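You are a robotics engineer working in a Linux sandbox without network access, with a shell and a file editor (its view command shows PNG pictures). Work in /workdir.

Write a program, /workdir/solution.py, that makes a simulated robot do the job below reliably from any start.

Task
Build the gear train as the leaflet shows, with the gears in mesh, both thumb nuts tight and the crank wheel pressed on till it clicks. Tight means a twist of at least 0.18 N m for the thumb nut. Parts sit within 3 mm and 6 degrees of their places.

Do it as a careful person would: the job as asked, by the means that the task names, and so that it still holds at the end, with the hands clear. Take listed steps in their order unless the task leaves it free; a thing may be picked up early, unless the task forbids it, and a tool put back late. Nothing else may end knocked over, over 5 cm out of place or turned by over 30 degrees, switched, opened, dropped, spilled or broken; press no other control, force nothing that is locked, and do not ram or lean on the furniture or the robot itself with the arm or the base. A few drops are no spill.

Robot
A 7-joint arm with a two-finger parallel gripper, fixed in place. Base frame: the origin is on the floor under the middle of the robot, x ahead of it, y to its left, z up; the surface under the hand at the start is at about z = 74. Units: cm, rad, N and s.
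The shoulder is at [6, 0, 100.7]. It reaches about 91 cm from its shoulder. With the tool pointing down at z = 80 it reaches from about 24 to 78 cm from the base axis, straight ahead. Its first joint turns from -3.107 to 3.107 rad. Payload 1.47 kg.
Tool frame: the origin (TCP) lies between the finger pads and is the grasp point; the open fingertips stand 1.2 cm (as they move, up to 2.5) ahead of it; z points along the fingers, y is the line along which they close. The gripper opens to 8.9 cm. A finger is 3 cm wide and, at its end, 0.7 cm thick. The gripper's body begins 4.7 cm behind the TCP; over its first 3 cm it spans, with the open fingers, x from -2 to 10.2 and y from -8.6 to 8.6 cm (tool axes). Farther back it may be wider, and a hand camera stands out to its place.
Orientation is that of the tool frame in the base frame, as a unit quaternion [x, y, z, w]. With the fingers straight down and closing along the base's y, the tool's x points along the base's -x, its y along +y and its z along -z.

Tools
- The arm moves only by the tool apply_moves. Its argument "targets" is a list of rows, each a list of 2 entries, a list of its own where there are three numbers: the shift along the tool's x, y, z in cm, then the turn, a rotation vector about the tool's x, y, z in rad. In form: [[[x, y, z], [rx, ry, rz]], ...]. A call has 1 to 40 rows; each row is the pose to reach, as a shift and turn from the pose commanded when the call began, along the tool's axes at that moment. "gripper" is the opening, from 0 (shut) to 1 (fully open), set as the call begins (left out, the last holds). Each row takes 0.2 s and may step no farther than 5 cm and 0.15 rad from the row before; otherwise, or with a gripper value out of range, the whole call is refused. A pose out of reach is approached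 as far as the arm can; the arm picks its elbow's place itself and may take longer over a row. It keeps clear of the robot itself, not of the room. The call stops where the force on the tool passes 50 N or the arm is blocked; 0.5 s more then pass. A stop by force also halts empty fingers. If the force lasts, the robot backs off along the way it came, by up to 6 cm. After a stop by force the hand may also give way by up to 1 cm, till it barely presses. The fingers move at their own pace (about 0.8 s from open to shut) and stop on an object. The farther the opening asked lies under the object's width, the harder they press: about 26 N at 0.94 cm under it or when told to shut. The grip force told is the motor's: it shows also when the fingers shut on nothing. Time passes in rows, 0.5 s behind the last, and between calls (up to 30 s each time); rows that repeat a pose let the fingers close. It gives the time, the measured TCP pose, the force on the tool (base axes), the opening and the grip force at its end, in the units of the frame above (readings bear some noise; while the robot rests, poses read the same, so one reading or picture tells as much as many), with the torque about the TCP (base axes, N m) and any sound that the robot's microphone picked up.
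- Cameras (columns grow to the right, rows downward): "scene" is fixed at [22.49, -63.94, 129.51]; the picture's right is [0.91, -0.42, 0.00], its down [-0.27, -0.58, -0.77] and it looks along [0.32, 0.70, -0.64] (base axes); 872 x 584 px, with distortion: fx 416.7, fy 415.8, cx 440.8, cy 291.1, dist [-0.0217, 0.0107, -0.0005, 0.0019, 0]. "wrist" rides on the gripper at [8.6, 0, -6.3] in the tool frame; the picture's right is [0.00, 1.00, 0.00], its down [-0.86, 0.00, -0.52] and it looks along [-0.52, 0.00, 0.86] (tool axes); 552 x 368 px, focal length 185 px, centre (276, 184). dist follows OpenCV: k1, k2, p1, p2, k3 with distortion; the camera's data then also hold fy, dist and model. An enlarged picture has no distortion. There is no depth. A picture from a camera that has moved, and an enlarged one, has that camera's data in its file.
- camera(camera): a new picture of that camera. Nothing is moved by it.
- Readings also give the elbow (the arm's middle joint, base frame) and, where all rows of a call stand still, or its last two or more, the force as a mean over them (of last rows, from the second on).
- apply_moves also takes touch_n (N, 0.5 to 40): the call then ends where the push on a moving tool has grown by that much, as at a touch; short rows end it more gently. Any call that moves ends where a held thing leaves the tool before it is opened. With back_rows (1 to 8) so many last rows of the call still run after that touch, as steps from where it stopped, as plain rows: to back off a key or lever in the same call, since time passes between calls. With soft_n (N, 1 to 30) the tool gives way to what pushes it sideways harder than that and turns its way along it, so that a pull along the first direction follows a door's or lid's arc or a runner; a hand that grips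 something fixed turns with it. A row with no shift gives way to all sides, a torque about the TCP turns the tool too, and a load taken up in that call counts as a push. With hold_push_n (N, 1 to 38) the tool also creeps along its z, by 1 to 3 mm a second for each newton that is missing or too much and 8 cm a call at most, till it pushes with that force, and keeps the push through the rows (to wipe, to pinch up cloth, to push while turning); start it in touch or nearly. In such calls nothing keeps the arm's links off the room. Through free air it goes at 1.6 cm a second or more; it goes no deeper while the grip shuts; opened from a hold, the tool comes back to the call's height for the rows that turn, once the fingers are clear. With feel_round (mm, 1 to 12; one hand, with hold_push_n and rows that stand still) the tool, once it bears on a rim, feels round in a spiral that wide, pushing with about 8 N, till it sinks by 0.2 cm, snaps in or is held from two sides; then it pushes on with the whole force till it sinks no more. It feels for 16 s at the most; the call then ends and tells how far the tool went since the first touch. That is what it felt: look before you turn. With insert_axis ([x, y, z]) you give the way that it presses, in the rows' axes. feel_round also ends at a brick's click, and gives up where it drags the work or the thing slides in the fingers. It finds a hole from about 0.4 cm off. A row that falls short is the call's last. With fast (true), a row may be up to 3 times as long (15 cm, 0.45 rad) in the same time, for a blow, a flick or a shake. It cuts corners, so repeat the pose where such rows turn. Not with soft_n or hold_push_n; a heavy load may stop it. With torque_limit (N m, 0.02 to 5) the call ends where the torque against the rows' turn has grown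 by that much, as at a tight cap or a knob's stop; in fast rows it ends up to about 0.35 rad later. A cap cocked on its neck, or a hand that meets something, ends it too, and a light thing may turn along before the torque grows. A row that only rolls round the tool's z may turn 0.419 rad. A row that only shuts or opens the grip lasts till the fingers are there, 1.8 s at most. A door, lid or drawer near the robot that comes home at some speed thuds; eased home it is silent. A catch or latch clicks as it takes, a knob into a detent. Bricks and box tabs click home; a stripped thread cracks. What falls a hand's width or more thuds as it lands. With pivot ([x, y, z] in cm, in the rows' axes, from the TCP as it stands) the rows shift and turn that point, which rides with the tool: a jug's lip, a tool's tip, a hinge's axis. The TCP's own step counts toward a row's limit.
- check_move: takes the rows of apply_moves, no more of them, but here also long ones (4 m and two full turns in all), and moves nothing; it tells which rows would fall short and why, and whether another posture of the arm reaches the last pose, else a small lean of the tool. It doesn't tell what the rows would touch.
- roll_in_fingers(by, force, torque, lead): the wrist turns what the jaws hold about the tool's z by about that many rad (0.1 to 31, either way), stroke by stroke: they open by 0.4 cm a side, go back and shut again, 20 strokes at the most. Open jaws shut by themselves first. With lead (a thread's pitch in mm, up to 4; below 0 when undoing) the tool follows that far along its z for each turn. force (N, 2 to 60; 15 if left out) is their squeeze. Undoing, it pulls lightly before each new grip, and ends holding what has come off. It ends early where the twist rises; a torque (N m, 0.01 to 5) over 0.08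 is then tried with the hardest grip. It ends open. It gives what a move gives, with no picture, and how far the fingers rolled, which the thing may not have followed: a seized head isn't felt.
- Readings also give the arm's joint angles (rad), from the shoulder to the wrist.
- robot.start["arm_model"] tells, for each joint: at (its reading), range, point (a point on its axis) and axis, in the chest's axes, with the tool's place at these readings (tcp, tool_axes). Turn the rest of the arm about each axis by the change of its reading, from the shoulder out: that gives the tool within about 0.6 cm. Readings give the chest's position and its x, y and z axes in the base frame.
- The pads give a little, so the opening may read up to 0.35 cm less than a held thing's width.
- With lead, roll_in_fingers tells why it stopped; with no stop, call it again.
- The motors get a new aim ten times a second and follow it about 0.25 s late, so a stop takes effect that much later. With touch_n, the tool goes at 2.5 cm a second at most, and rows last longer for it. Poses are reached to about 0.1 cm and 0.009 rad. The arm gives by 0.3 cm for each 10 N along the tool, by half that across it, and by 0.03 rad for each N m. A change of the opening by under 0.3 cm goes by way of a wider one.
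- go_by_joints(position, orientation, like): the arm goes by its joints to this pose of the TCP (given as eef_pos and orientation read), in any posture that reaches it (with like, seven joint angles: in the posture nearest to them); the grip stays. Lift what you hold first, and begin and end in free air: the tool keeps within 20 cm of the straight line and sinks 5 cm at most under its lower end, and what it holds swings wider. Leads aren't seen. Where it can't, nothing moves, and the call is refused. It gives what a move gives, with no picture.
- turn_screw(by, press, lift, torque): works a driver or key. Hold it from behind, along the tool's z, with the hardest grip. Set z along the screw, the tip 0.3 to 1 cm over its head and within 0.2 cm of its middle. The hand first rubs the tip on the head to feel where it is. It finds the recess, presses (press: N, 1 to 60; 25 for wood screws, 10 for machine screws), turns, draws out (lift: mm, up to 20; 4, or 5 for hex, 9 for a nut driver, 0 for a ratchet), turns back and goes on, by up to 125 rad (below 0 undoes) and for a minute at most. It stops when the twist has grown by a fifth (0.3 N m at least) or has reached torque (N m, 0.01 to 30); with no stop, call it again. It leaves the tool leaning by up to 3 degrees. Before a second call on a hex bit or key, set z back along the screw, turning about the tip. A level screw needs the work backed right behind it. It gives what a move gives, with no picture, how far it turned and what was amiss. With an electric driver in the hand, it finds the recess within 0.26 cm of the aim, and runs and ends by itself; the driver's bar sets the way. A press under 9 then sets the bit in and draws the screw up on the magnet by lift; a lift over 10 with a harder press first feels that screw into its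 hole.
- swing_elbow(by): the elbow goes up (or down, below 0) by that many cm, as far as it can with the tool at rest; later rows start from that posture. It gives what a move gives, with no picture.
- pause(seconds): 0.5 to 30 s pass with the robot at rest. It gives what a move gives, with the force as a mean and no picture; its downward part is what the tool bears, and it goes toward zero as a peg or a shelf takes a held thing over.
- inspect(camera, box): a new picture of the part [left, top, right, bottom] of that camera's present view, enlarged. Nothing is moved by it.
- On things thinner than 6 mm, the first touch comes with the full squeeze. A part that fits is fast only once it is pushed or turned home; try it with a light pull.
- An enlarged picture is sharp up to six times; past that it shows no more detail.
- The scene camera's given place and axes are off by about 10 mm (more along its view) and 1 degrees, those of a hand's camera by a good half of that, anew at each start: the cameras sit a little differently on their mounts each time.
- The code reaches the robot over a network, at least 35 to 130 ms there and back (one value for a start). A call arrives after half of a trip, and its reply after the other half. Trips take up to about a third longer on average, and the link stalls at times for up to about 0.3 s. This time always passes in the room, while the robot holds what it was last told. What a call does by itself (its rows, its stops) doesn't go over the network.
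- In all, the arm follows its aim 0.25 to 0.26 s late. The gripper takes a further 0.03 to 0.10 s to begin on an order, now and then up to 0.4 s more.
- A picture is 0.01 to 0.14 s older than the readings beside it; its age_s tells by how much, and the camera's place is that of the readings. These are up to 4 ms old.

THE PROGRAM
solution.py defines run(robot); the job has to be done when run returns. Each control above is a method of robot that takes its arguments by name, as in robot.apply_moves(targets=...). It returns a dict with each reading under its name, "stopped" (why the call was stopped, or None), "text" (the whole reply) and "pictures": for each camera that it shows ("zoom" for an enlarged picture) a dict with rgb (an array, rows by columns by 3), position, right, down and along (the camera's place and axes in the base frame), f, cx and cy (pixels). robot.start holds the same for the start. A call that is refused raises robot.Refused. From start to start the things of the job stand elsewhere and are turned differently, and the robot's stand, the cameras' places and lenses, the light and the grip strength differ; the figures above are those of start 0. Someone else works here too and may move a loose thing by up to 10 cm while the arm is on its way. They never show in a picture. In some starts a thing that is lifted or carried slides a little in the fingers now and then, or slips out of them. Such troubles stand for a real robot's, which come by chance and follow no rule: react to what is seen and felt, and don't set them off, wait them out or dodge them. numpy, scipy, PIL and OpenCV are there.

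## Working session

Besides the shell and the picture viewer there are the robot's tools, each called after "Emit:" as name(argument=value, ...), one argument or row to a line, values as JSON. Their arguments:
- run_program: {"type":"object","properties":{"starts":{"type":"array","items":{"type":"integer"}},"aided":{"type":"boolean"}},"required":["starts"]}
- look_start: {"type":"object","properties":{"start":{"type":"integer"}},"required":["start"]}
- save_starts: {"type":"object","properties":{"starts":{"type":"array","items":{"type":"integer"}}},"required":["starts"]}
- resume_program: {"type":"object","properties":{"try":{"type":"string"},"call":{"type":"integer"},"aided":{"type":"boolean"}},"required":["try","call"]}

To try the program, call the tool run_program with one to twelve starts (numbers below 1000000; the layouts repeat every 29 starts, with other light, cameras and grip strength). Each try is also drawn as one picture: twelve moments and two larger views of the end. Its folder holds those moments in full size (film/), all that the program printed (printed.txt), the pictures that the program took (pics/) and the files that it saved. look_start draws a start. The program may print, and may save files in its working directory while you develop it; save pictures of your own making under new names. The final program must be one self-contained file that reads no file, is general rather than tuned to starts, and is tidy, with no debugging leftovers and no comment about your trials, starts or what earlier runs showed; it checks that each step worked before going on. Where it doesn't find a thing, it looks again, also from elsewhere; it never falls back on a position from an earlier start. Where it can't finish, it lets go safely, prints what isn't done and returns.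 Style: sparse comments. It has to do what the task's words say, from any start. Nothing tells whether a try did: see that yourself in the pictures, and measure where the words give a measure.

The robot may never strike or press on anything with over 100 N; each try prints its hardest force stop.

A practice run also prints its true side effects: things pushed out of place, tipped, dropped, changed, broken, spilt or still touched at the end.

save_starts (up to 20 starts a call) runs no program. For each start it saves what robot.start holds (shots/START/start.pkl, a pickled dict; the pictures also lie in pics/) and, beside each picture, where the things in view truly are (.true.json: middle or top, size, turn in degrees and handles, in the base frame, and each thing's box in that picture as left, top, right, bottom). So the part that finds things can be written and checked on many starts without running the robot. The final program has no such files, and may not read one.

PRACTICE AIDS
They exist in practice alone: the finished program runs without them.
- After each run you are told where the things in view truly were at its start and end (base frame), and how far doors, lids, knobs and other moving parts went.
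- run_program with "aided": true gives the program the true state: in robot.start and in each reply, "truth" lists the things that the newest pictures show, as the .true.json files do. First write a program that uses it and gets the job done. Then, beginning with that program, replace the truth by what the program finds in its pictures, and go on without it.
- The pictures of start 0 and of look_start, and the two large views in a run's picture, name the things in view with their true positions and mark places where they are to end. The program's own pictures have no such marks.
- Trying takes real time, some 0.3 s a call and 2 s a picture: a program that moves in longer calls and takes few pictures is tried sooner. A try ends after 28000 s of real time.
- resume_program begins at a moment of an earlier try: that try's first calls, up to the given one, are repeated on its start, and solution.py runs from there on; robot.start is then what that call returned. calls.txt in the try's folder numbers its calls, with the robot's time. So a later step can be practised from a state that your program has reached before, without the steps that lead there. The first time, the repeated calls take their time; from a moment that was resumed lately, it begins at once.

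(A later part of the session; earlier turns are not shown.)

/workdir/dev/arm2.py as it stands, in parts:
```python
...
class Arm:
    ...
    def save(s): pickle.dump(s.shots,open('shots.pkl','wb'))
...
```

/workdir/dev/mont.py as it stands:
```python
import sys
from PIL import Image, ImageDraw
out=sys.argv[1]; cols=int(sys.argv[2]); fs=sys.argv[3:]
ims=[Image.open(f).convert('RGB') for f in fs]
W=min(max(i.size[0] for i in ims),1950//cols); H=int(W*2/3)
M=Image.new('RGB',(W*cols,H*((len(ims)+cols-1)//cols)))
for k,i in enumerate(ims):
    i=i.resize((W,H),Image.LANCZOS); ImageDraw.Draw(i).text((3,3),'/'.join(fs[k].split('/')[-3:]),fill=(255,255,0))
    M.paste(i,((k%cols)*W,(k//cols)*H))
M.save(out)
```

View /workdir/pics/m_w.png

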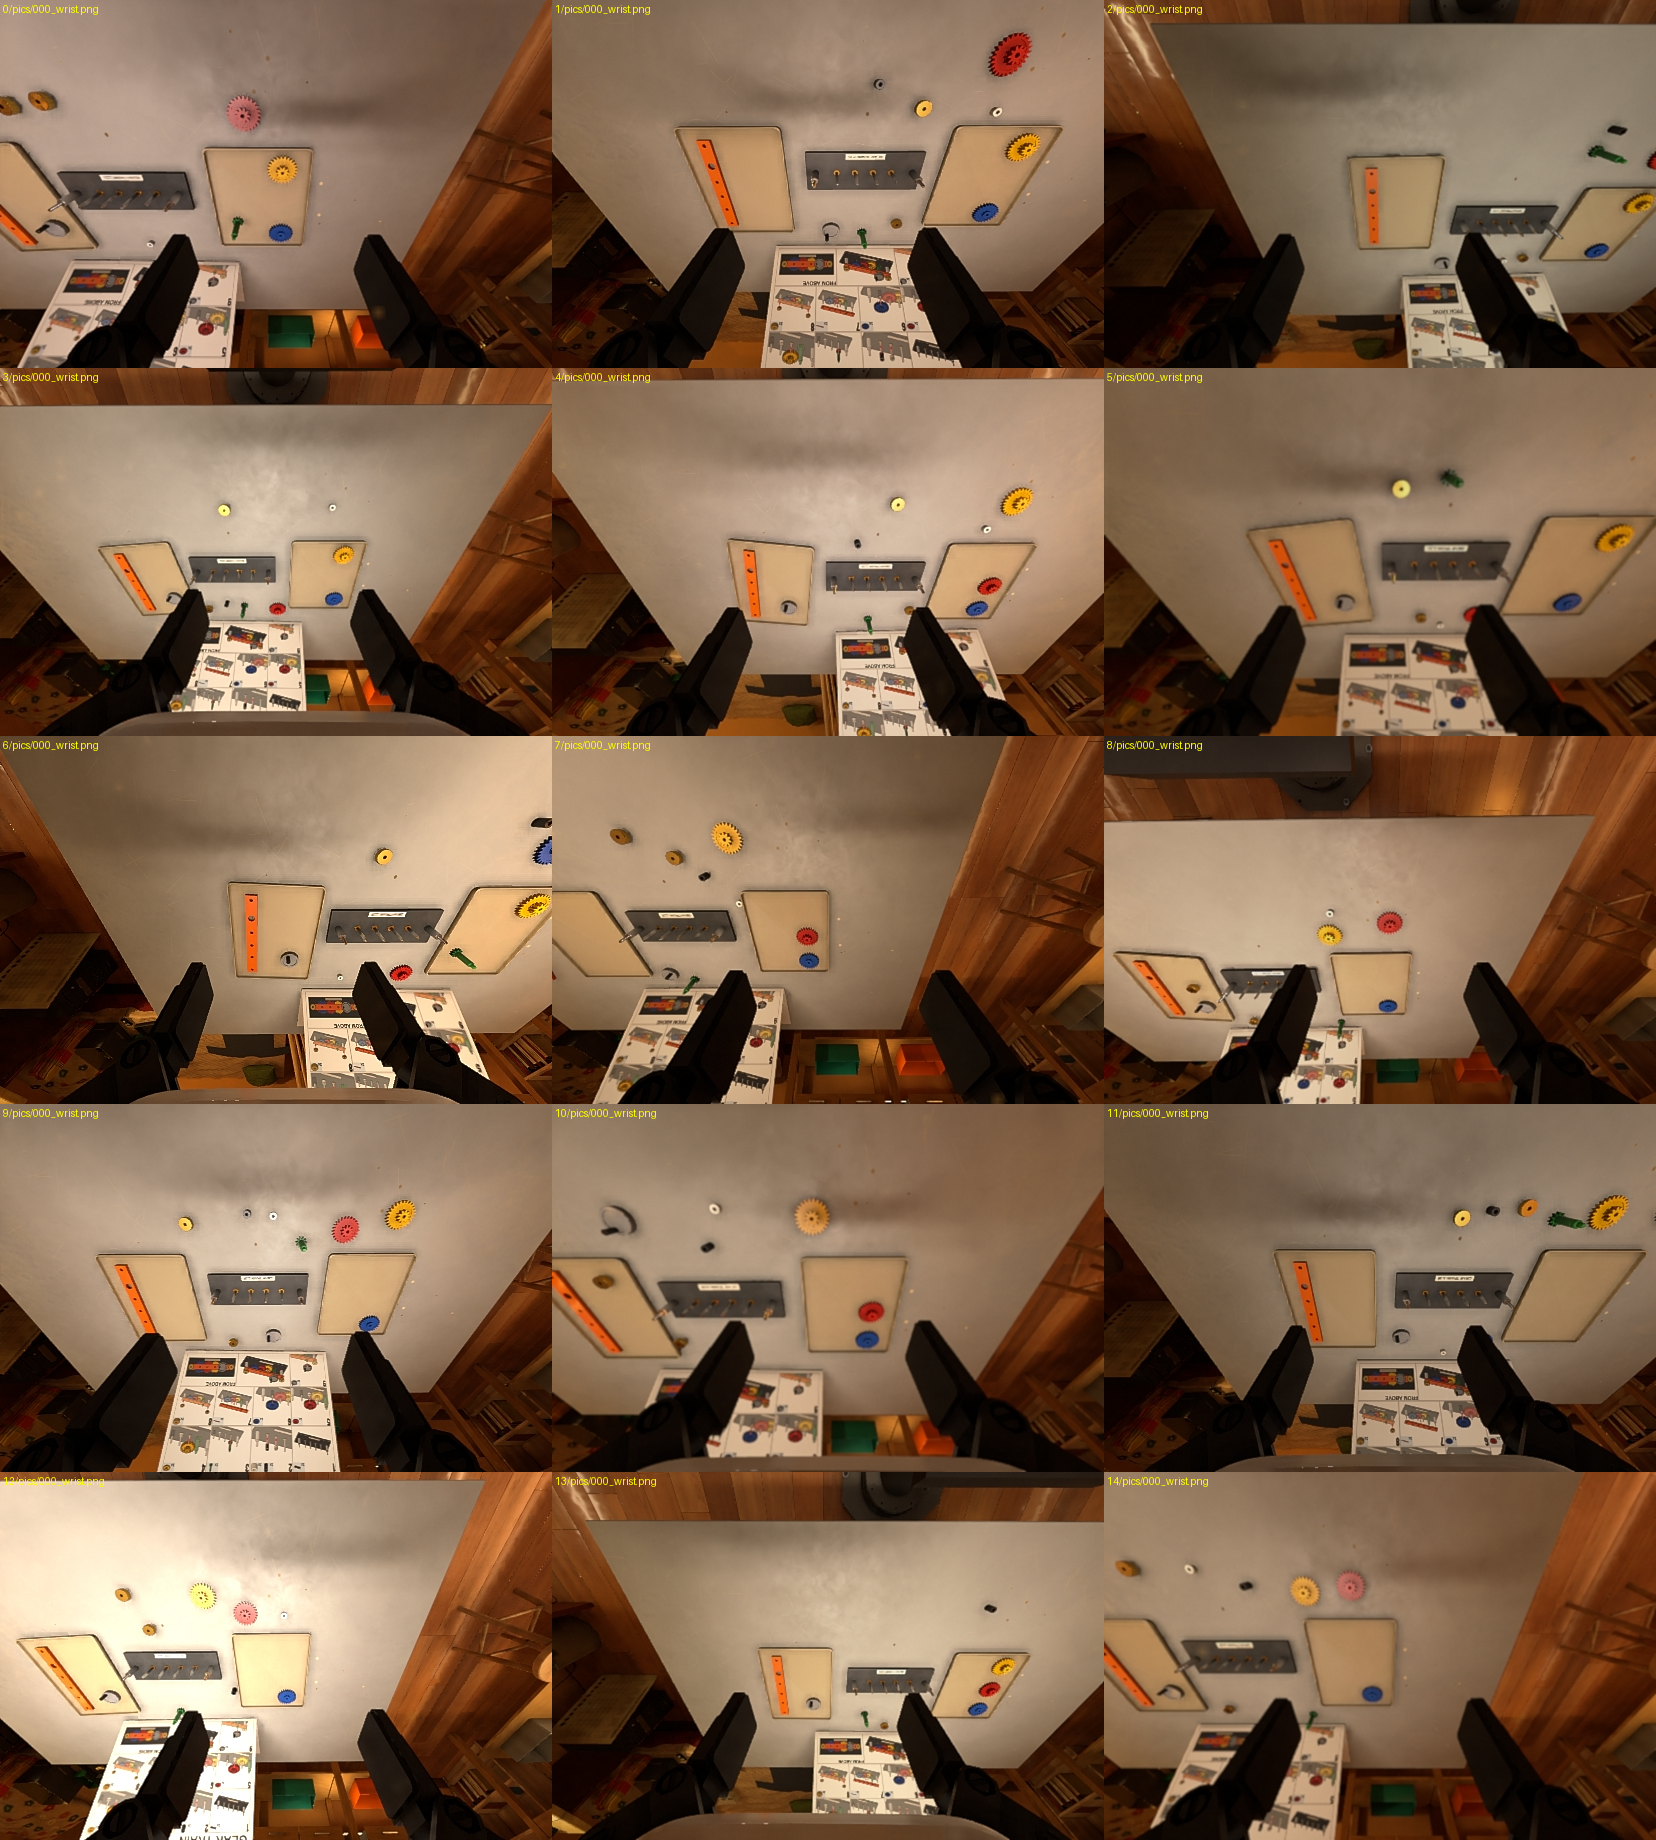

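```bash
cd /workdir; python - <<'E'
import json,pickle,numpy as np
from scipy.spatial.transform import Rotation as Rot
np.set_printoptions(suppress=True,precision=2,linewidth=200)
ab={'short spacer':'ss','long spacer':'ls','drive pinion':'pin','yellow double gear':'Y','red double gear':'R','blue output gear':'B','bridge plate':'br','thumb nut':'nut','crank wheel':'cr','gear train base':'BASE','gear tray':'gt','fittings tray':'ft'}
for i in range(15):
    T={}
    for c in ('scene','wrist'):
        d=json.load(open(f'/workdir/shots/{i}/pics/000_{c}.true.json'))
        for t in d['things']: T[(t['name'],tuple(t['centre']))]=t
    S=pickle.load(open(f'shots/{i}/start.pkl','rb'))
    w=S['pictures']['wrist']; R=Rot.from_quat(S['orientation']).as_matrix()
    print(i,'eef',S['eef_pos'],'chest',S['chest position'],'f',w['f'],w['rgb'].shape,'mount',R.T@(np.array(w['position'])-S['eef_pos']),R.T@np.array(w['along']),'dist' in w)
    print('   ',' '.join(f"{ab.get(t['name'],t['name'])}({t['centre'][0]:.0f},{t['centre'][1]:.0f}{',%d'%t['yaw'] if ab.get(t['name'],'BASE') in('BASE','br','gt','ft') else ''}{' T' if t['foot_top_z'][0]>74.2 else ''})" for t in T.values()))
print(S.keys()); print(S['arm_model']); print({k:(v if k!='rgb' else 0) for k,v in S['pictures']['scene'].items()})
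E
```

```text
0 eef [46.62, 26.04, 99.14] chest [0.01, -0.01, 100.7] f 185.3 (368, 552, 3) mount [ 8.61 -0.01 -6.44] [-0.52  0.    0.86] False
    ss(73,-3) ls(73,1) pin(66,18 T) Y(53,27 T) R(44,21) B(69,27 T) br(62,-31,3 T) nut(43,-14) nut(42,-9) cr(68,-22 T) gt(61,23,-90) BASE(58,-2,-90)
1 eef [48.37, -19.18, 102.65] chest [0.01, 0.0, 100.71] f 185.3 (368, 552, 3) mount [ 8.64  0.01 -6.39] [-0.52 -0.    0.86] False
    ss(47,10) ls(42,-11) pin(76,-11) Y(53,17 T) R(39,8) B(69,17 T) br(62,-42,-1 T) nut(46,-3) nut(72,-3) cr(75,-18) BASE(58,-12,-90) ft(62,-37,-90) gt(61,13,-90)
2 eef [36.66, -36.0, 101.93] chest [-0.0, -0.0, 100.71] f 185.3 (368, 552, 3) mount [ 8.6  -0.01 -6.41] [-0.52  0.    0.86] False
    ss(73,-1) ls(37,6) pin(41,6) Y(53,22 T) R(42,20) B(69,22 T) br(55,-37,1 T) nut(74,-7) nut(72,3) cr(74,-18) ft(55,-32,-89)
3 eef [35.96, -0.03, 108.97] chest [-0.01, -0.02, 100.7] f 185.3 (368, 552, 3) mount [ 8.62 -0.06 -6.46] [-0.52 -0.    0.86] False
    ss(40,12) ls(71,-16) pin(72,-10) Y(53,17 T) R(74,0) B(69,17 T) br(63,-41,4 T) nut(73,-22) nut(41,-12) cr(68,-31 T) BASE(58,-12,-90) gt(61,13,-90)
4 eef [39.05, -2.93, 104.56] chest [0.0, -0.01, 100.68] f 185.3 (368, 552, 3) mount [ 8.65  0.01 -6.4 ] [-0.52  0.    0.86] False
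    ss(46,30) ls(49,3) pin(73,8) Y(40,34) R(61,37 T) B(69,37 T) br(61,-22,-7 T) nut(40,10) nut(69,19) cr(68,-14 T) BASE(58,8,-90) ft(62,-17,-97)
5 eef [46.16, -3.47, 98.5] chest [0.01, -0.03, 100.73] f 185.3 (368, 552, 3) mount [ 8.58  0.05 -6.43] [-0.52  0.    0.86] False
    ss(77,11) ls(44,40) pin(43,7) Y(53,37 T) R(73,18) B(69,37 T) br(64,-21,6 T) nut(44,-0) nut(74,6) cr(68,-12 T) BASE(58,8,-90) ft(63,-16,-83)
6 eef [44.48, -29.53, 101.61] chest [-0.01, 0.01, 100.7] f 185.3 (368, 552, 3) mount [ 8.57  0.   -6.43] [-0.52 -0.    0.86] False
    ss(74,-13) ls(38,13) pin(66,13 T) Y(53,22 T) R(73,3) B(42,18) br(61,-35,-3 T) nut(43,-11) nut(72,-5) cr(67,-27 T) ft(61,-30,-93) BASE(58,-7,-90)
7 eef [42.07, 32.91, 106.32] chest [-0.01, 0.01, 100.71] f 185.3 (368, 552, 3) mount [ 8.62  0.   -6.41] [-0.52  0.    0.86] False
    ss(52,13) ls(46,7) pin(76,-6) Y(39,14) R(61,27 T) B(69,27 T) br(66,-45,160) nut(38,-5) nut(42,3) cr(74,-12) gt(61,23,-90)
8 eef [29.02, 25.85, 100.51] chest [-0.01, 0.02, 100.73] f 185.3 (368, 552, 3) mount [ 8.64  0.02 -6.44] [-0.52  0.    0.86] False
    ss(38,15) ls(71,5) pin(77,13) Y(44,14) R(41,27) B(69,27 T) br(61,-32,-7 T) nut(76,-13) nut(60,-23 T) cr(68,-24 T) gt(61,23,-90)
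9 eef [47.47, 0.9, 107.14] chest [-0.0, -0.0, 100.69] f 185.3 (368, 552, 3) mount [ 8.59  0.01 -6.43] [-0.52  0.    0.86] False
    ss(46,2) ls(46,-3) pin(52,7) Y(46,26) R(49,16) B(74,27 T) br(67,-32,-1 T) nut(81,-10) nut(48,-15) cr(78,1) BASE(63,-2,-90) gt(66,23,-90)
10 eef [45.06, 28.6, 98.72] chest [0.01, 0.02, 100.7] f 185.3 (368, 552, 3) mount [ 8.79  0.01 -6.29] [-0.52 -0.    0.86] False
    ss(41,11) ls(47,8) pin(72,5) Y(42,26) R(61,37 T) B(69,37 T) br(62,-22,-1 T) nut(54,-13 T) nut(70,-6) cr(43,-5) gt(61,33,-90) BASE(58,8,-90)
11 eef [45.86, -6.45, 100.86] chest [0.01, 0.01, 100.7] f 185.3 (368, 552, 3) mount [ 8.66  0.01 -6.46] [-0.52  0.    0.86] False
    ss(77,10) ls(42,12) pin(44,23) Y(43,31) R(42,42) B(73,19) br(62,-22,-1 T) nut(43,7) nut(42,17) cr(71,-2) BASE(58,8,-90) ft(62,-17,-90)
12 eef [40.17, 34.35, 108.91] chest [0.01, -0.0, 100.7] f 185.3 (368, 552, 3) mount [ 8.63 -0.03 -6.43] [-0.52 -0.    0.86] False
    ss(45,36) ls(66,22) pin(75,5) Y(40,19) R(44,27) B(69,37 T) br(63,-22,3 T) nut(40,2) nut(48,5) cr(68,-13 T) gt(61,33,-90)
13 eef [34.18, -28.76, 108.37] chest [-0.01, -0.0, 100.71] f 185.3 (368, 552, 3) mount [ 8.59  0.   -6.41] [-0.52  0.    0.86] False
    ss(72,2) ls(38,7) pin(72,-17) Y(53,17 T) R(61,17 T) B(69,17 T) br(61,-42,-1 T) nut(76,-2) nut(77,-10) cr(67,-33 T) ft(61,-37,-90) BASE(58,-12,-90)
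14 eef [44.7, 29.22, 104.81] chest [-0.0, -0.01, 100.71] f 185.3 (368, 552, 3) mount [ 8.68  0.01 -6.39] [-0.52 -0.    0.86] False
    ss(40,-4) ls(43,5) pin(77,11) Y(44,15) R(43,24) B(69,27 T) br(62,-32,-1 T) nut(74,-12) nut(40,-15) cr(68,-23 T) gt(61,23,-90)
dict_keys(['stopped', 'text', 't', 'eef_pos', 'orientation', 'force', 'torque', 'finger_gap', 'finger_force', 'joint angles', 'elbow', 'chest position', 'chest axes', 'pictures', 'arm_model'])
{'at': [0.60423, 0.01798, 0.04311, 1.78704, -0.00087, 1.33657, -2.49408], 'range': [[-3.05433, 3.05433], [-2.02458, 2.05949], [-3.05433, 3.05433], [-0.05236, 3.15905], [-3.05433, 3.05433], [-1.65806, 3.10669], [-3.05433, 3.05433]], 'point': [[6.0, 0.0, 0.0], [6.0, 0.0, 0.0], [6.43, 0.3, 29.3], [10.62, 3.47, 29.2], [38.63, 24.64, 28.79], [38.63, 24.64, 28.79], [44.69, 29.23, 19.09]], 'axis': [[0.0, 0.0, 1.0], [-0.5682, 0.8229, 0.0], [0.0148, 0.0102, 0.9998], [-0.6031, 0.7977, 0.0008], [0.7758, 0.5868, -0.2321], [-0.6033, 0.7975, -0.0001], [0.0, 0.0, -1.0]], 'slides': [False, False, False, False, False, False, False], 'tcp': [44.69, 29.23, 4.11], 'tool_axes': [[-1.0, -0.0001, 0.0], [-0.0001, 1.0, 0.0], [0.0, 0.0, -1.0]]}
{'position': array([  6.09, -64.05, 130.05]), 'right': array([ 0.66, -0.75,  0.  ]), 'down': array([-0.21, -0.19, -0.96]), 'along': array([ 0.72,  0.63, -0.28]), 'f': 426.7, 'cx': 440.8, 'cy': 291.1, 'fy': 425.7, 'dist': array([-0.02,  0.01, -0.  ,  0.  ,  0.  ]), 'model': 'radial', 'age_s': 0.099, 'rgb': 0}
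```

```bash
cd /workdir; python dev/mont.py pics/m_s.png 3 $(for i in 1 2 3 5 7 8 9 12 13; do echo shots/$i/pics/000_scene.png; done)
```

```text
(no output)
```

View /workdir/pics/m_s.png

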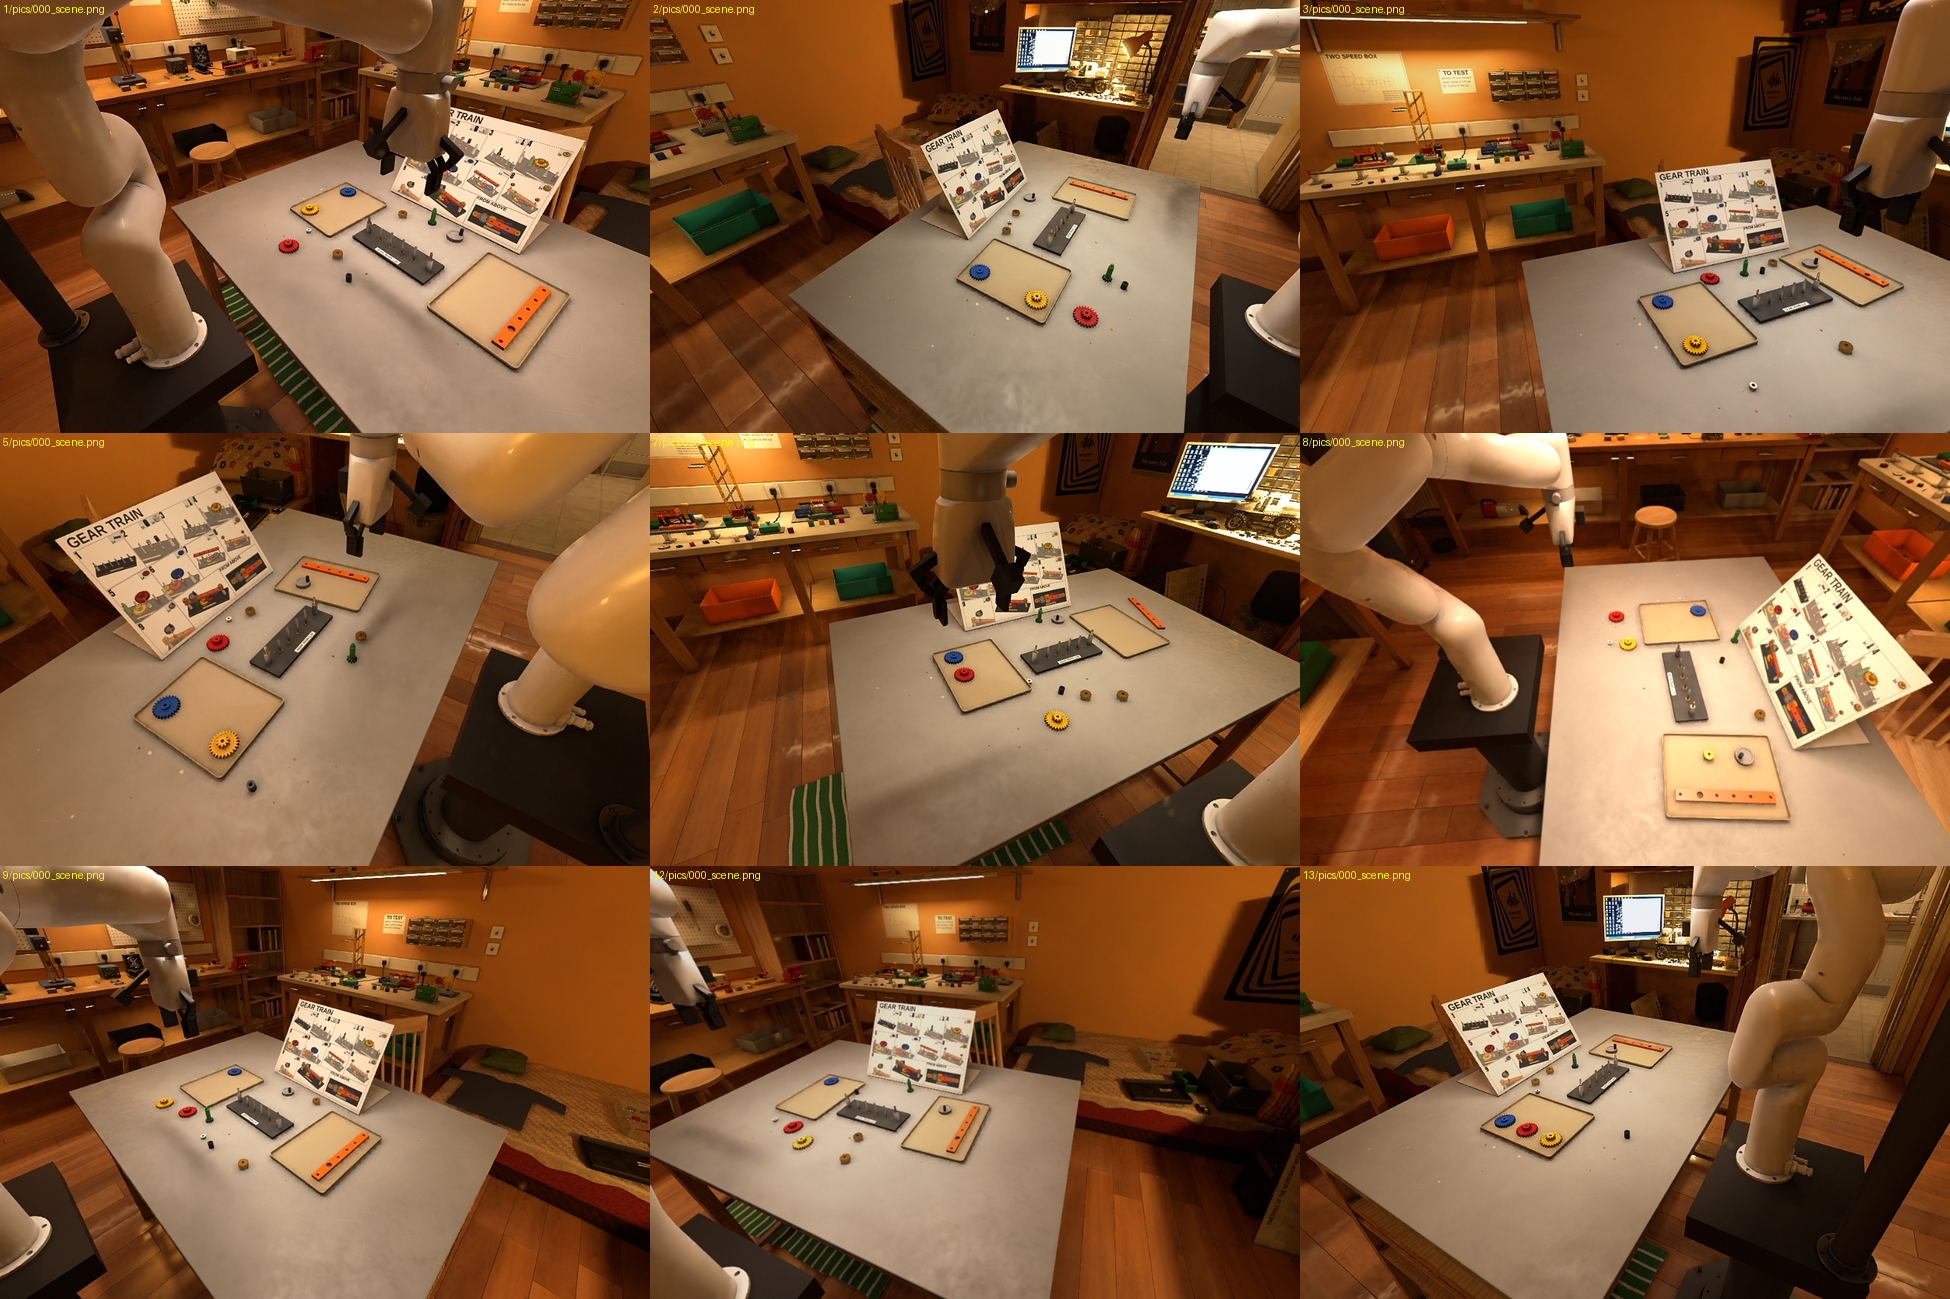

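```bash
cd /workdir; df -h . | tail -1; du -sh runs/*; ls runs/007_start0 runs/007_start0/pics | head -30; f=$(ls runs/007_start0/pics/*zoom*.json | head -1); cat $f; python - <<'E'
import pickle,numpy as np
from PIL import Image
S=pickle.load(open('/workdir/runs/007_start0/shots.pkl','rb'))+pickle.load(open('/workdir/runs/008_start0/shots.pkl','rb'))
sel=[s for s in S if s['tag'].split(' ')[0] in('over','above')]
print([s['tag'] for s in sel])
n=len(sel); W,H=368,245
M=Image.new('RGB',(W*5,H*((n+4)//5)))
for k,s in enumerate(sel): M.paste(Image.fromarray(s['rgb']).resize((W,H)),(k%5*W,k//5*H))
M.save('/workdir/pics/a.png')
print({k:v for k,v in sel[0].items() if k not in('rgb','truth')})
E
```

```text
/dev/vda        252G  1.6G   80G   2% /
12M	runs/002_start0
8.1M	runs/003_start0
34M	runs/004_start0
26M	runs/005_start0
42M	runs/006_start0
39M	runs/007_start0
48M	runs/008_start0
runs/007_start0:
calls.txt
film
film.png
pics
printed.txt
shots.pkl
solution.py

runs/007_start0/pics:
085_wrist.json
085_wrist.png
086_scene.json
086_scene.png
092_zoom.json
092_zoom.png
098_zoom.json
098_zoom.png
099_wrist.json
099_wrist.png
100_scene.json
100_scene.png
112_zoom.json
112_zoom.png
114_zoom.json
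114_zoom.png
121_wrist.json
121_wrist.png
122_zoom.json
122_zoom.png
{"position": [44.65, 25.71, 86.31], "right": [-0.1677, 0.9858, -0.0005], "down": [0.8462, 0.1442, 0.5128], "along": [0.5056, 0.0856, -0.8585], "f": 554.3, "cx": 276.0, "cy": 107.7, "age_s": 0.093}['over yellow double gear', 'above yellow double gear', 'over red double gear', 'above red double gear', 'over blue output gear', 'above blue output gear', 'over bridge plate', 'above bridge plate', 'over thumb nut', 'above thumb nut', 'over thumb nut', 'above thumb nut', 'over crank wheel', 'above crank wheel']
{'position': array([44.65, 25.71, 86.31]), 'right': array([-1.677e-01,  9.858e-01, -5.000e-04]), 'down': array([0.8462, 0.1442, 0.5128]), 'along': array([ 0.5056,  0.0856, -0.8585]), 'f': 554.3, 'cx': 276.0, 'cy': 107.7, 'age_s': 0.093, 'tcp': array([53.06, 27.17, 79.81]), 'R': array([[-0.98553109, -0.16945177, -0.00381688],
       [-0.16944376,  0.98553709, -0.00233376],
       [ 0.00415713, -0.00165325, -0.99998999]]), 'tag': 'over yellow double gear', 'cam': 'wrist', 'gap': 6.82}
```

View /workdir/pics/a.png

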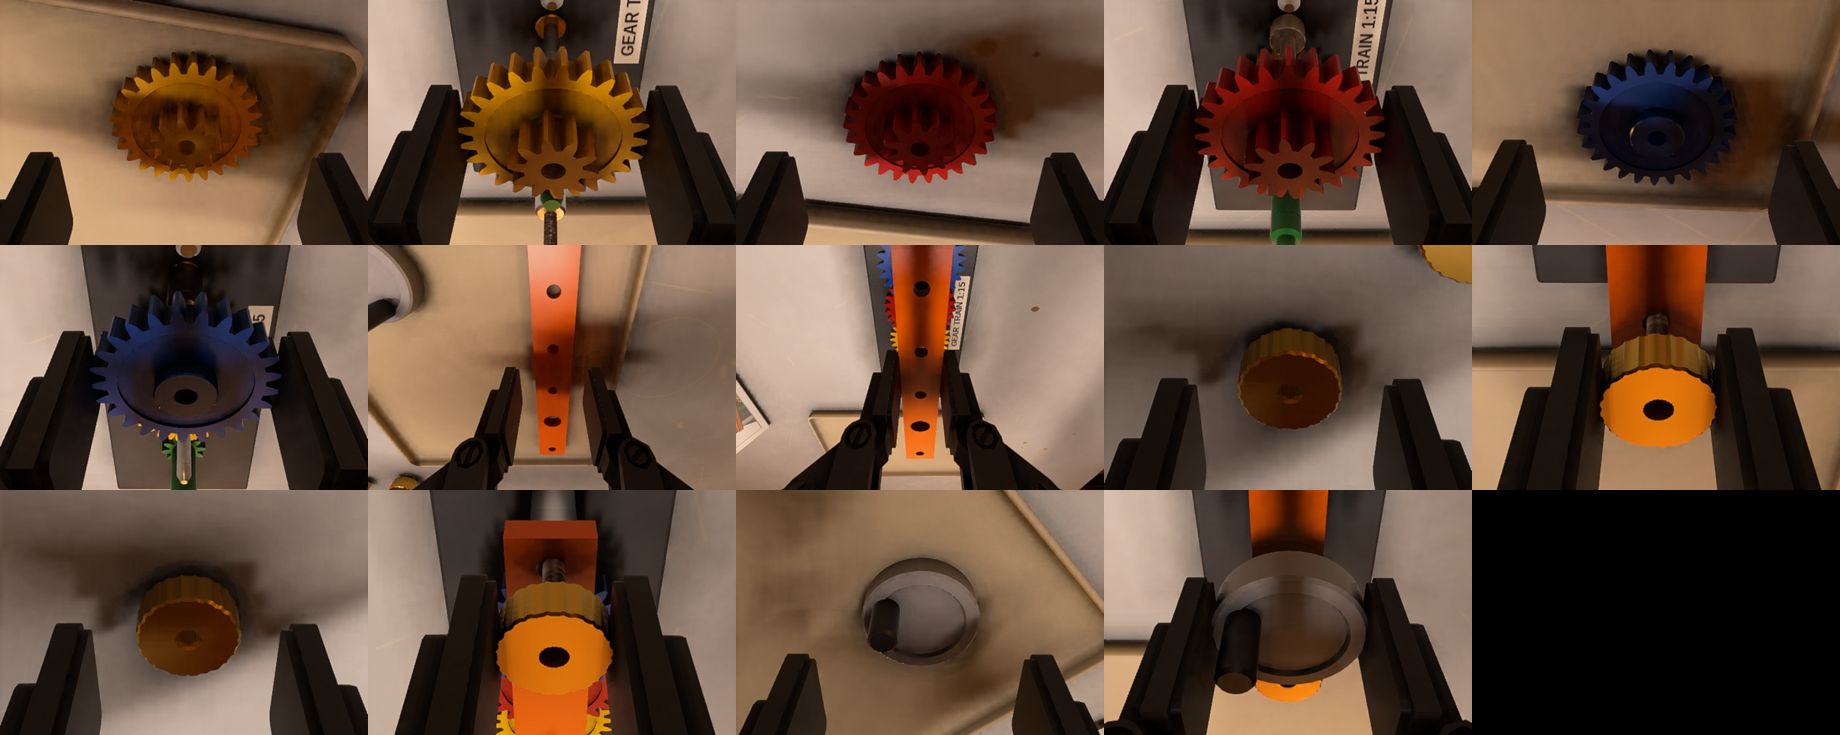

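```bash
cd /workdir; python - <<'E'
import pickle,numpy as np
from scipy.spatial.transform import Rotation as Rot
np.set_printoptions(suppress=True,precision=4,linewidth=200)
S=pickle.load(open('runs/007_start0/shots.pkl','rb'))+pickle.load(open('runs/008_start0/shots.pkl','rb'))
M=np.array([[0,1,0],[-.8559,0,-.5172],[-.5172,0,.8559]]).T
for s in S:
    if s['cam']!='wrist' or s['tag'] in('truth','base'): continue
    d=s['position']-s['tcp']-s['R']@[8.6,0,-6.3]
    A=np.array([s['right'],s['down'],s['along']]).T
    print(s['tag'][:18].ljust(18),d.round(2),Rot.from_matrix((s['R']@M).T@A).as_rotvec())
E
head -c 1500 runs/008_start0/calls.txt; tail -5 runs/008_start0/calls.txt; grep -n "roll_in" runs/008_start0/printed.txt | cut -c1-400
```

```text
over yellow double [ 0.04 -0.02  0.16] [0.0009 0.0001 0.0021]
held yellow double [ 0.02 -0.04  0.19] [-0.0016  0.0005  0.0007]
above yellow doubl [-0.01 -0.04  0.14] [-0.0016 -0.0002  0.0014]
down yellow double [ 0.03 -0.03  0.16] [-0.001  -0.0002  0.001 ]
done yellow double [ 0.02 -0.05  0.16] [0.0008 0.0001 0.0018]
over red double ge [ 0.   -0.03  0.12] [ 0.     -0.0008  0.0023]
held red double ge [0.03 0.01 0.12] [-0.0006  0.0004  0.0003]
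above red double g [ 0.02 -0.05  0.16] [-0.0013 -0.0004  0.0009]
down red double ge [ 0.04 -0.02  0.14] [-0.0009 -0.0007  0.0013]
done red double ge [ 0.07 -0.03  0.11] [-0.      0.0005  0.0007]
over blue output g [ 0.01 -0.01  0.15] [-0.0008 -0.      0.0015]
held blue output g [0.09 0.04 0.39] [-0.0059  0.003   0.0014]
above blue output  [ 0.03 -0.03  0.15] [-0.0014  0.0007  0.0003]
down blue output g [ 0.08 -0.03  0.15] [-0.0018  0.0011  0.0002]
done blue output g [ 0.02 -0.06  0.15] [-0.0017  0.0005  0.0001]
over bridge plate  [ 0.07 -0.01  0.13] [ 0.0007 -0.001  -0.0004]
held bridge plate  [ 0.05 -0.02  0.11] [ 0.0007 -0.001  -0.0004]
above bridge plate [ 0.06 -0.06  0.15] [-0.0009  0.0003 -0.    ]
down bridge plate  [ 0.05 -0.06  0.14] [-0.0023 -0.0007  0.001 ]
done bridge plate  [-0.   -0.1   0.13] [-0.0015  0.0002  0.0016]
over thumb nut     [-0.02 -0.    0.15] [0.0006 0.0004 0.0009]
held thumb nut     [ 0.02 -0.04  0.14] [0.002  0.002  0.0021]
above thumb nut    [ 0.02 -0.03  0.14] [-0.0009 -0.0007  0.0003]
down thumb nut     [ 0.04 -0.03  0.15] [-0.0015 -0.0003 -0.0004]
rolled             [ 0.03 -0.02  0.15] [0.0001 0.0019 0.001 ]
rolled             [ 0.02 -0.02  0.13] [0.001  0.0016 0.0007]
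rolled             [ 0.04 -0.03  0.15] [-0.0015 -0.      0.0006]
done thumb nut     [ 0.03 -0.03  0.14] [-0.0017 -0.0005  0.0006]
over thumb nut     [ 0.02 -0.03  0.12] [0.0004 0.0015 0.0007]
held thumb nut     [ 0.03 -0.    0.14] [0.0006 0.0015 0.0006]
above thumb nut    [ 0.   -0.01  0.12] [0.0002 0.0002 0.001 ]
down thumb nut     [ 0.02 -0.03  0.15] [-0.      0.0001  0.0009]
rolled             [ 0.03 -0.01  0.18] [ 0.0004 -0.0002  0.0028]
rolled             [ 0.   -0.03  0.13] [-0.0001  0.0002  0.0013]
rolled             [ 0.03 -0.05  0.14] [-0.0025 -0.001   0.0011]
done thumb nut     [ 0.05 -0.05  0.11] [-0.002 -0.001  0.001]
over crank wheel   [ 0.03 -0.    0.14] [0.0006 0.0001 0.0011]
held crank wheel   [ 0.03 -0.03  0.13] [ 0.0011 -0.      0.0012]
above crank wheel  [ 0.02 -0.02  0.14] [-0.0016  0.0003  0.0003]
down crank wheel   [ 0.03 -0.05  0.15] [-0.0004 -0.0013 -0.    ]
pressed            [ 0.04 -0.05  0.15] [-0.0014 -0.0008 -0.0006]
pressed            [ 0.05 -0.07  0.12] [-0.0025  0.0008  0.0009]
pressed            [ 0.01 -0.04  0.14] [-0.0011  0.0002  0.0006]
pressed            [ 0.02 -0.04  0.12] [-0.0007 -0.0019  0.0006]
done crank wheel   [-0.05 -0.07  0.16] [-0.003  -0.0018  0.0015]
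1 0.1 s camera
2 1.0 s apply_moves
3 4.5 s apply_moves
4 6.0 s apply_moves
5 7.0 s apply_moves
6 7.1 s inspect
7 8.4 s apply_moves
8 9.4 s apply_moves
9 10.7 s apply_moves
10 11.9 s apply_moves
11 12.0 s inspect
12 15.0 s apply_moves
13 18.0 s apply_moves
14 19.0 s apply_moves
15 20.0 s apply_moves
16 20.1 s inspect
17 24.1 s apply_moves
18 24.2 s inspect
19 25.2 s apply_moves
20 27.1 s apply_moves
21 27.2 s camera
22 27.4 s inspect
23 28.2 s apply_moves
24 31.1 s apply_moves
25 33.9 s apply_moves
26 35.3 s apply_moves
27 36.3 s apply_moves
28 37.3 s apply_moves
29 38.4 s apply_moves
30 38.5 s inspect
31 40.1 s apply_moves
32 41.2 s apply_moves
33 42.4 s apply_moves
34 43.6 s apply_moves
35 43.7 s inspect
36 46.6 s apply_moves
37 49.4 s apply_moves
38 50.4 s apply_moves
39 51.4 s apply_moves
40 52.5 s apply_moves
41 53.5 s apply_moves
42 53.7 s inspect
43 57.2 s apply_moves
44 57.2 s inspect
45 58.7 s apply_moves
46 60.5 s apply_moves
47 60.7 s camera
48 60.8 s inspect
49 61.7 s apply_moves
50 64.5 s apply_moves
51 67.3 s apply_moves
52 68.4 s apply_moves
53 69.4 s apply_moves
54 69.6 s inspect
55 71.8 s apply_moves
56 72.8 s apply_moves
57 73.8 s apply_moves
58 75.1 s apply_moves
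59 76.3 s apply_moves
60 76.4 s inspect
61 79.3 s apply_moves
62 82.1 s apply_moves
63 83.1 s apply_moves
64 84.1 s apply_moves
65 84.3 s inspect
66 87.6 s apply_moves
67 87.6 s inspect
68 88.7 s apply_moves
69 90.1 s apply_moves
70 90.2 s camera
71 90.4 s camera
72 91.3 s apply_moves
73 95.3 s appl323 686.9 s inspect
324 688.3 s apply_moves
325 690.2 s apply_moves
326 690.3 s camera
327 690.5 s inspect
21:26 roll_in_fingers {'by': 31, 'lead': 1.0, 'torque': 0.25} p [58.    7.57 82.58] F [0.2, -1.1, 0.1] T [-0.01, -0.03, -0.02] gap 3.87 t 337.4 ['fingers rolled: 17.279', 'strokes: 7']
23:29 roll_in_fingers {'by': 31, 'lead': 1.0, 'torque': 0.25} p [57.99  7.58 82.48] F [1.0, 0.3, -1.0] T [-0.01, 0.0, 0.02] gap 3.87 t 397.6 ['fingers rolled: 15.708', 'strokes: 6']
25:32 roll_in_fingers {'by': 31, 'lead': 1.0, 'torque': 0.25} p [57.96  7.62 82.38] F [-0.3, -0.7, 0.5] T [0.0, -0.03, 0.03] gap 3.87 t 432.5 ['fingers rolled: 4.992', 'strokes: 4']
60:73 roll_in_fingers {'by': 31, 'lead': 1.0, 'torque': 0.25} p [ 58.04 -11.63  82.68] F [0.1, 0.6, -0.5] T [-0.02, -0.06, -0.02] gap 3.89 t 538.2 ['fingers rolled: 17.628', 'strokes: 7']
62:76 roll_in_fingers {'by': 31, 'lead': 1.0, 'torque': 0.25} p [ 57.99 -11.57  82.49] F [-0.5, 0.0, 0.6] T [0.02, -0.01, -0.01] gap 3.89 t 598.3 ['fingers rolled: 15.708', 'strokes: 6']
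64:79 roll_in_fingers {'by': 31, 'lead': 1.0, 'torque': 0.25} p [ 57.95 -11.55  82.44] F [-0.2, -0.8, 0.1] T [-0.02, -0.02, 0.02] gap 3.89 t 633.8 ['fingers rolled: 4.73', 'strokes: 4']
```

```bash
mkdir -p /workdir/src; cd /workdir; cat > src/a_geom.py <<'E'
"""Builds the gear train: finds the parts with the wrist camera and sets them in the leaflet's order."""
import cv2
import numpy as np
from scipy.ndimage import map_coordinates, maximum_filter
from scipy.spatial.transform import Rotation

UP = np.array([0.0, 0.0, 1.0])
OPEN = 8.9


def pose(at=(0, 0, 0), turn=(0, 0, 0)):
    T = np.eye(4)
    T[:3, :3] = Rotation.from_rotvec(turn).as_matrix()
    T[:3, 3] = at
    return T


def flat(at, yaw=0.0):
    return pose(at, (0, 0, yaw))


def hand(at, heading, tilt=0.0):
    """Fingers down, camera toward heading; tilt swings the fingers to the camera's side."""
    return flat(at, heading) @ pose(turn=(np.pi, 0, 0)) @ pose(turn=(0, tilt, 0))


def shifted(T, by):
    return pose(by) @ T


def place(T, points):
    return np.asarray(points) @ T[:3, :3].T + T[:3, 3]


def rotvec(R):
    return Rotation.from_matrix(R[:3, :3]).as_rotvec()


def yaw_of(T):
    return np.arctan2(T[1, 0], T[0, 0])


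def wrap(angle, period=2 * np.pi):
    return (angle + period / 2) % period - period / 2


def unit(v):
    return v / (np.linalg.norm(v, axis=-1, keepdims=True) + 1e-9)


def grid(*axes):
    return np.stack(np.meshgrid(*axes, indexing="ij"), -1).reshape(-1, len(axes))


def span(reach, step):
    n = int(round(reach / step))
    return np.arange(-n, n + 1) * step


def fingertip(gap):
    """How far the fingertips stand ahead of the TCP."""
    return np.sqrt(5.5 ** 2 - (gap / 2 - 0.894) ** 2) - 2.984


inv = np.linalg.inv
E
cat > dev/collect.py <<'E'

import pickle
SHOULDER=np.array([6,0,100.7])
def azimuth(p): return np.arctan2(p[1],p[0]-6)
def stretch(T):
    z=T[:3,2]; out=unit((T[:3,3]-SHOULDER)*[1,1,0])
    return np.linalg.norm(T[:3,3]-24.7*z-7.6*unit(out-(out@z)*z)-SHOULDER)
class Arm:
    def __init__(s,robot):
        s.robot=robot; s.read(robot.start); s.aim=s.T.copy()
    def read(s,r):
        s.T=pose(r['eef_pos'],Rotation.from_quat(r['orientation']).as_rotvec()); s.gap=r['finger_gap']; s.roll=r['joint angles'][6]; return r
    def move(s,goal,step=4.0,rest=1,**kw):
        a,b=s.aim,goal
        h0,h1=(np.arctan2(T[0,1],-T[1,1]) for T in (a,b))
        swing=azimuth(b[:3,3])-azimuth(a[:3,3])
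        turn=wrap(h1-h0)
        turn=min(turn+2*np.pi*np.arange(-1,2),key=lambda t:abs(s.roll+swing-t)+.1*abs(t))
        lean=rotvec(inv(flat((0,0,0),turn)@a)@b)
        shift=b[:3,3]-a[:3,3]
        n=int(max(1,np.ceil(np.linalg.norm(shift)/step),np.ceil((abs(turn)+np.linalg.norm(lean))/.145)))
        path=[flat(a[:3,3]+shift*k,turn*k)@pose(turn=rotvec(a))@pose(turn=lean*k) for k in np.arange(1,n+1)/n]+[b]*rest
        while path:
            leg,path=(path,[]) if len(path)<=20 else (path[:16],path[16:])
            rows=[inv(s.aim)@T for T in leg]
            r=s.read(s.robot.apply_moves(targets=[[T[:3,3].tolist(),rotvec(T).tolist()] for T in rows],**kw))
            s.aim=leg[-1]
            print('move',s.aim[:3,3].round(2),(s.T[:3,3]-s.aim[:3,3]).round(2),rotvec(s.T@inv(s.aim)).round(3),'roll',s.roll,r['stopped'],'t',r['t'],round(stretch(s.aim),1))
            if r['stopped'] or np.linalg.norm(s.T[:3,3]-s.aim[:3,3])>.6:
                print(r['text']); s.aim=s.T.copy(); break
        return r
MOUNT=np.eye(4); MOUNT[:3,:3]=np.array([[0,1,0],[-.8559,0,-.5172],[-.5172,0,.8559]]).T; MOUNT[:3,3]=[8.6,0,-6.3]
def run(robot):
    a=Arm(robot); shots=[]
    def snap(box,tag):
        r=robot.camera(camera='wrist') if box is None else robot.inspect(camera='wrist',box=[int(round(b)) for b in box])
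        P=dict(list(r['pictures'].values())[0]); P['T']=a.T.copy(); P['gap']=a.gap; P['tag']=tag; P['truth']=r.get('truth'); shots.append(P)
        for t in r.get('truth') or []: things[(t['name'],tuple(np.round(t['centre'])))]=t
    def look(X,zoom,tag):
        v=place(inv(a.T@MOUNT),X); hw,hh=276/zoom,184/zoom
        u=np.clip(276+185.3*v[0]/v[2],hw,552-hw); w=np.clip(184+185.3*v[1]/v[2],hh,368-hh)
        snap([u-hw,w-hh,u+hw,w+hh],tag)
    def viewpoint(X,psi,tilt,dist,up=.2):
        T=hand((0,0,0),psi,tilt); ray=(T@MOUNT)[:3,:3]@[0,-np.sin(up),np.cos(up)]
        return shifted(T,X-dist*ray-(T@MOUNT)[:3,3])
    things={}
    for t in robot.start['truth']: things[(t['name'],tuple(np.round(t['centre'])))]=t
    for y,psi in ((27,180),(0,-165),(-27,180)):
        a.move(hand((47,y,105),np.radians(psi)),rest=2)
        snap(None,'wide')
        for r in (0,122):
            for c in (0,184,368): snap([c,r,c+184,r+123],'survey')
    b=[t for t in things.values() if t['name']=='gear train base'][0]
    L=np.array([b['centre'][0]-2,b['centre'][1],75.2])
    for psi,tilt,d in ((-160,0,19),(-90,0,18),(-90,22,28),(0,-18,22),(90,0,18),(90,-15,30)):
        a.move(viewpoint(L,np.radians(psi),np.radians(tilt),d),rest=2)
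        look(L,d/11,'cal')
    for y in (-22,22):
        a.move(hand((54,y,104),np.arctan2(y,48),np.radians(10)),rest=2)
        for r in (0,122):
            for c in (0,184,368): snap([c,r,c+184,r+123],'survey2')
    parts=[t for t in things.values() if t['size'][2]<6 and t['size'][1]<6 or t['name']=='bridge plate']
    for t in sorted(parts,key=lambda t:-t['centre'][1]):
        X=np.array(t['centre']); psi=azimuth(X)-np.radians(160)
        if t['name']=='bridge plate':
            psi=np.radians(t['yaw'])+np.pi*(abs(t['yaw'])<90)
        for tilt in (0,-.1,-.2,-.3):
            T=hand((X[0],X[1],t['foot_top_z'][0]+10),psi,tilt)
            if stretch(T)<63.4: break
        a.move(T,rest=2,gripper=min(1,(min(t['size'][:2])+1.4)/8.9))
        look(X,{'s':5,'l':5,'t':4}.get(t['name'][0],3) if t['name']!='bridge plate' else 1.3,'hover '+t['name'])
    a.move(shifted(a.aim,(-8,0,8)))
    for P in shots: P['rgb']=cv2.imencode('.png',P['rgb'])[1]
    pickle.dump((shots,list(things.values())),open('shots.pkl','wb'))
E
cat src/a_geom.py dev/collect.py > solution.py
```

```text
(no output)
```

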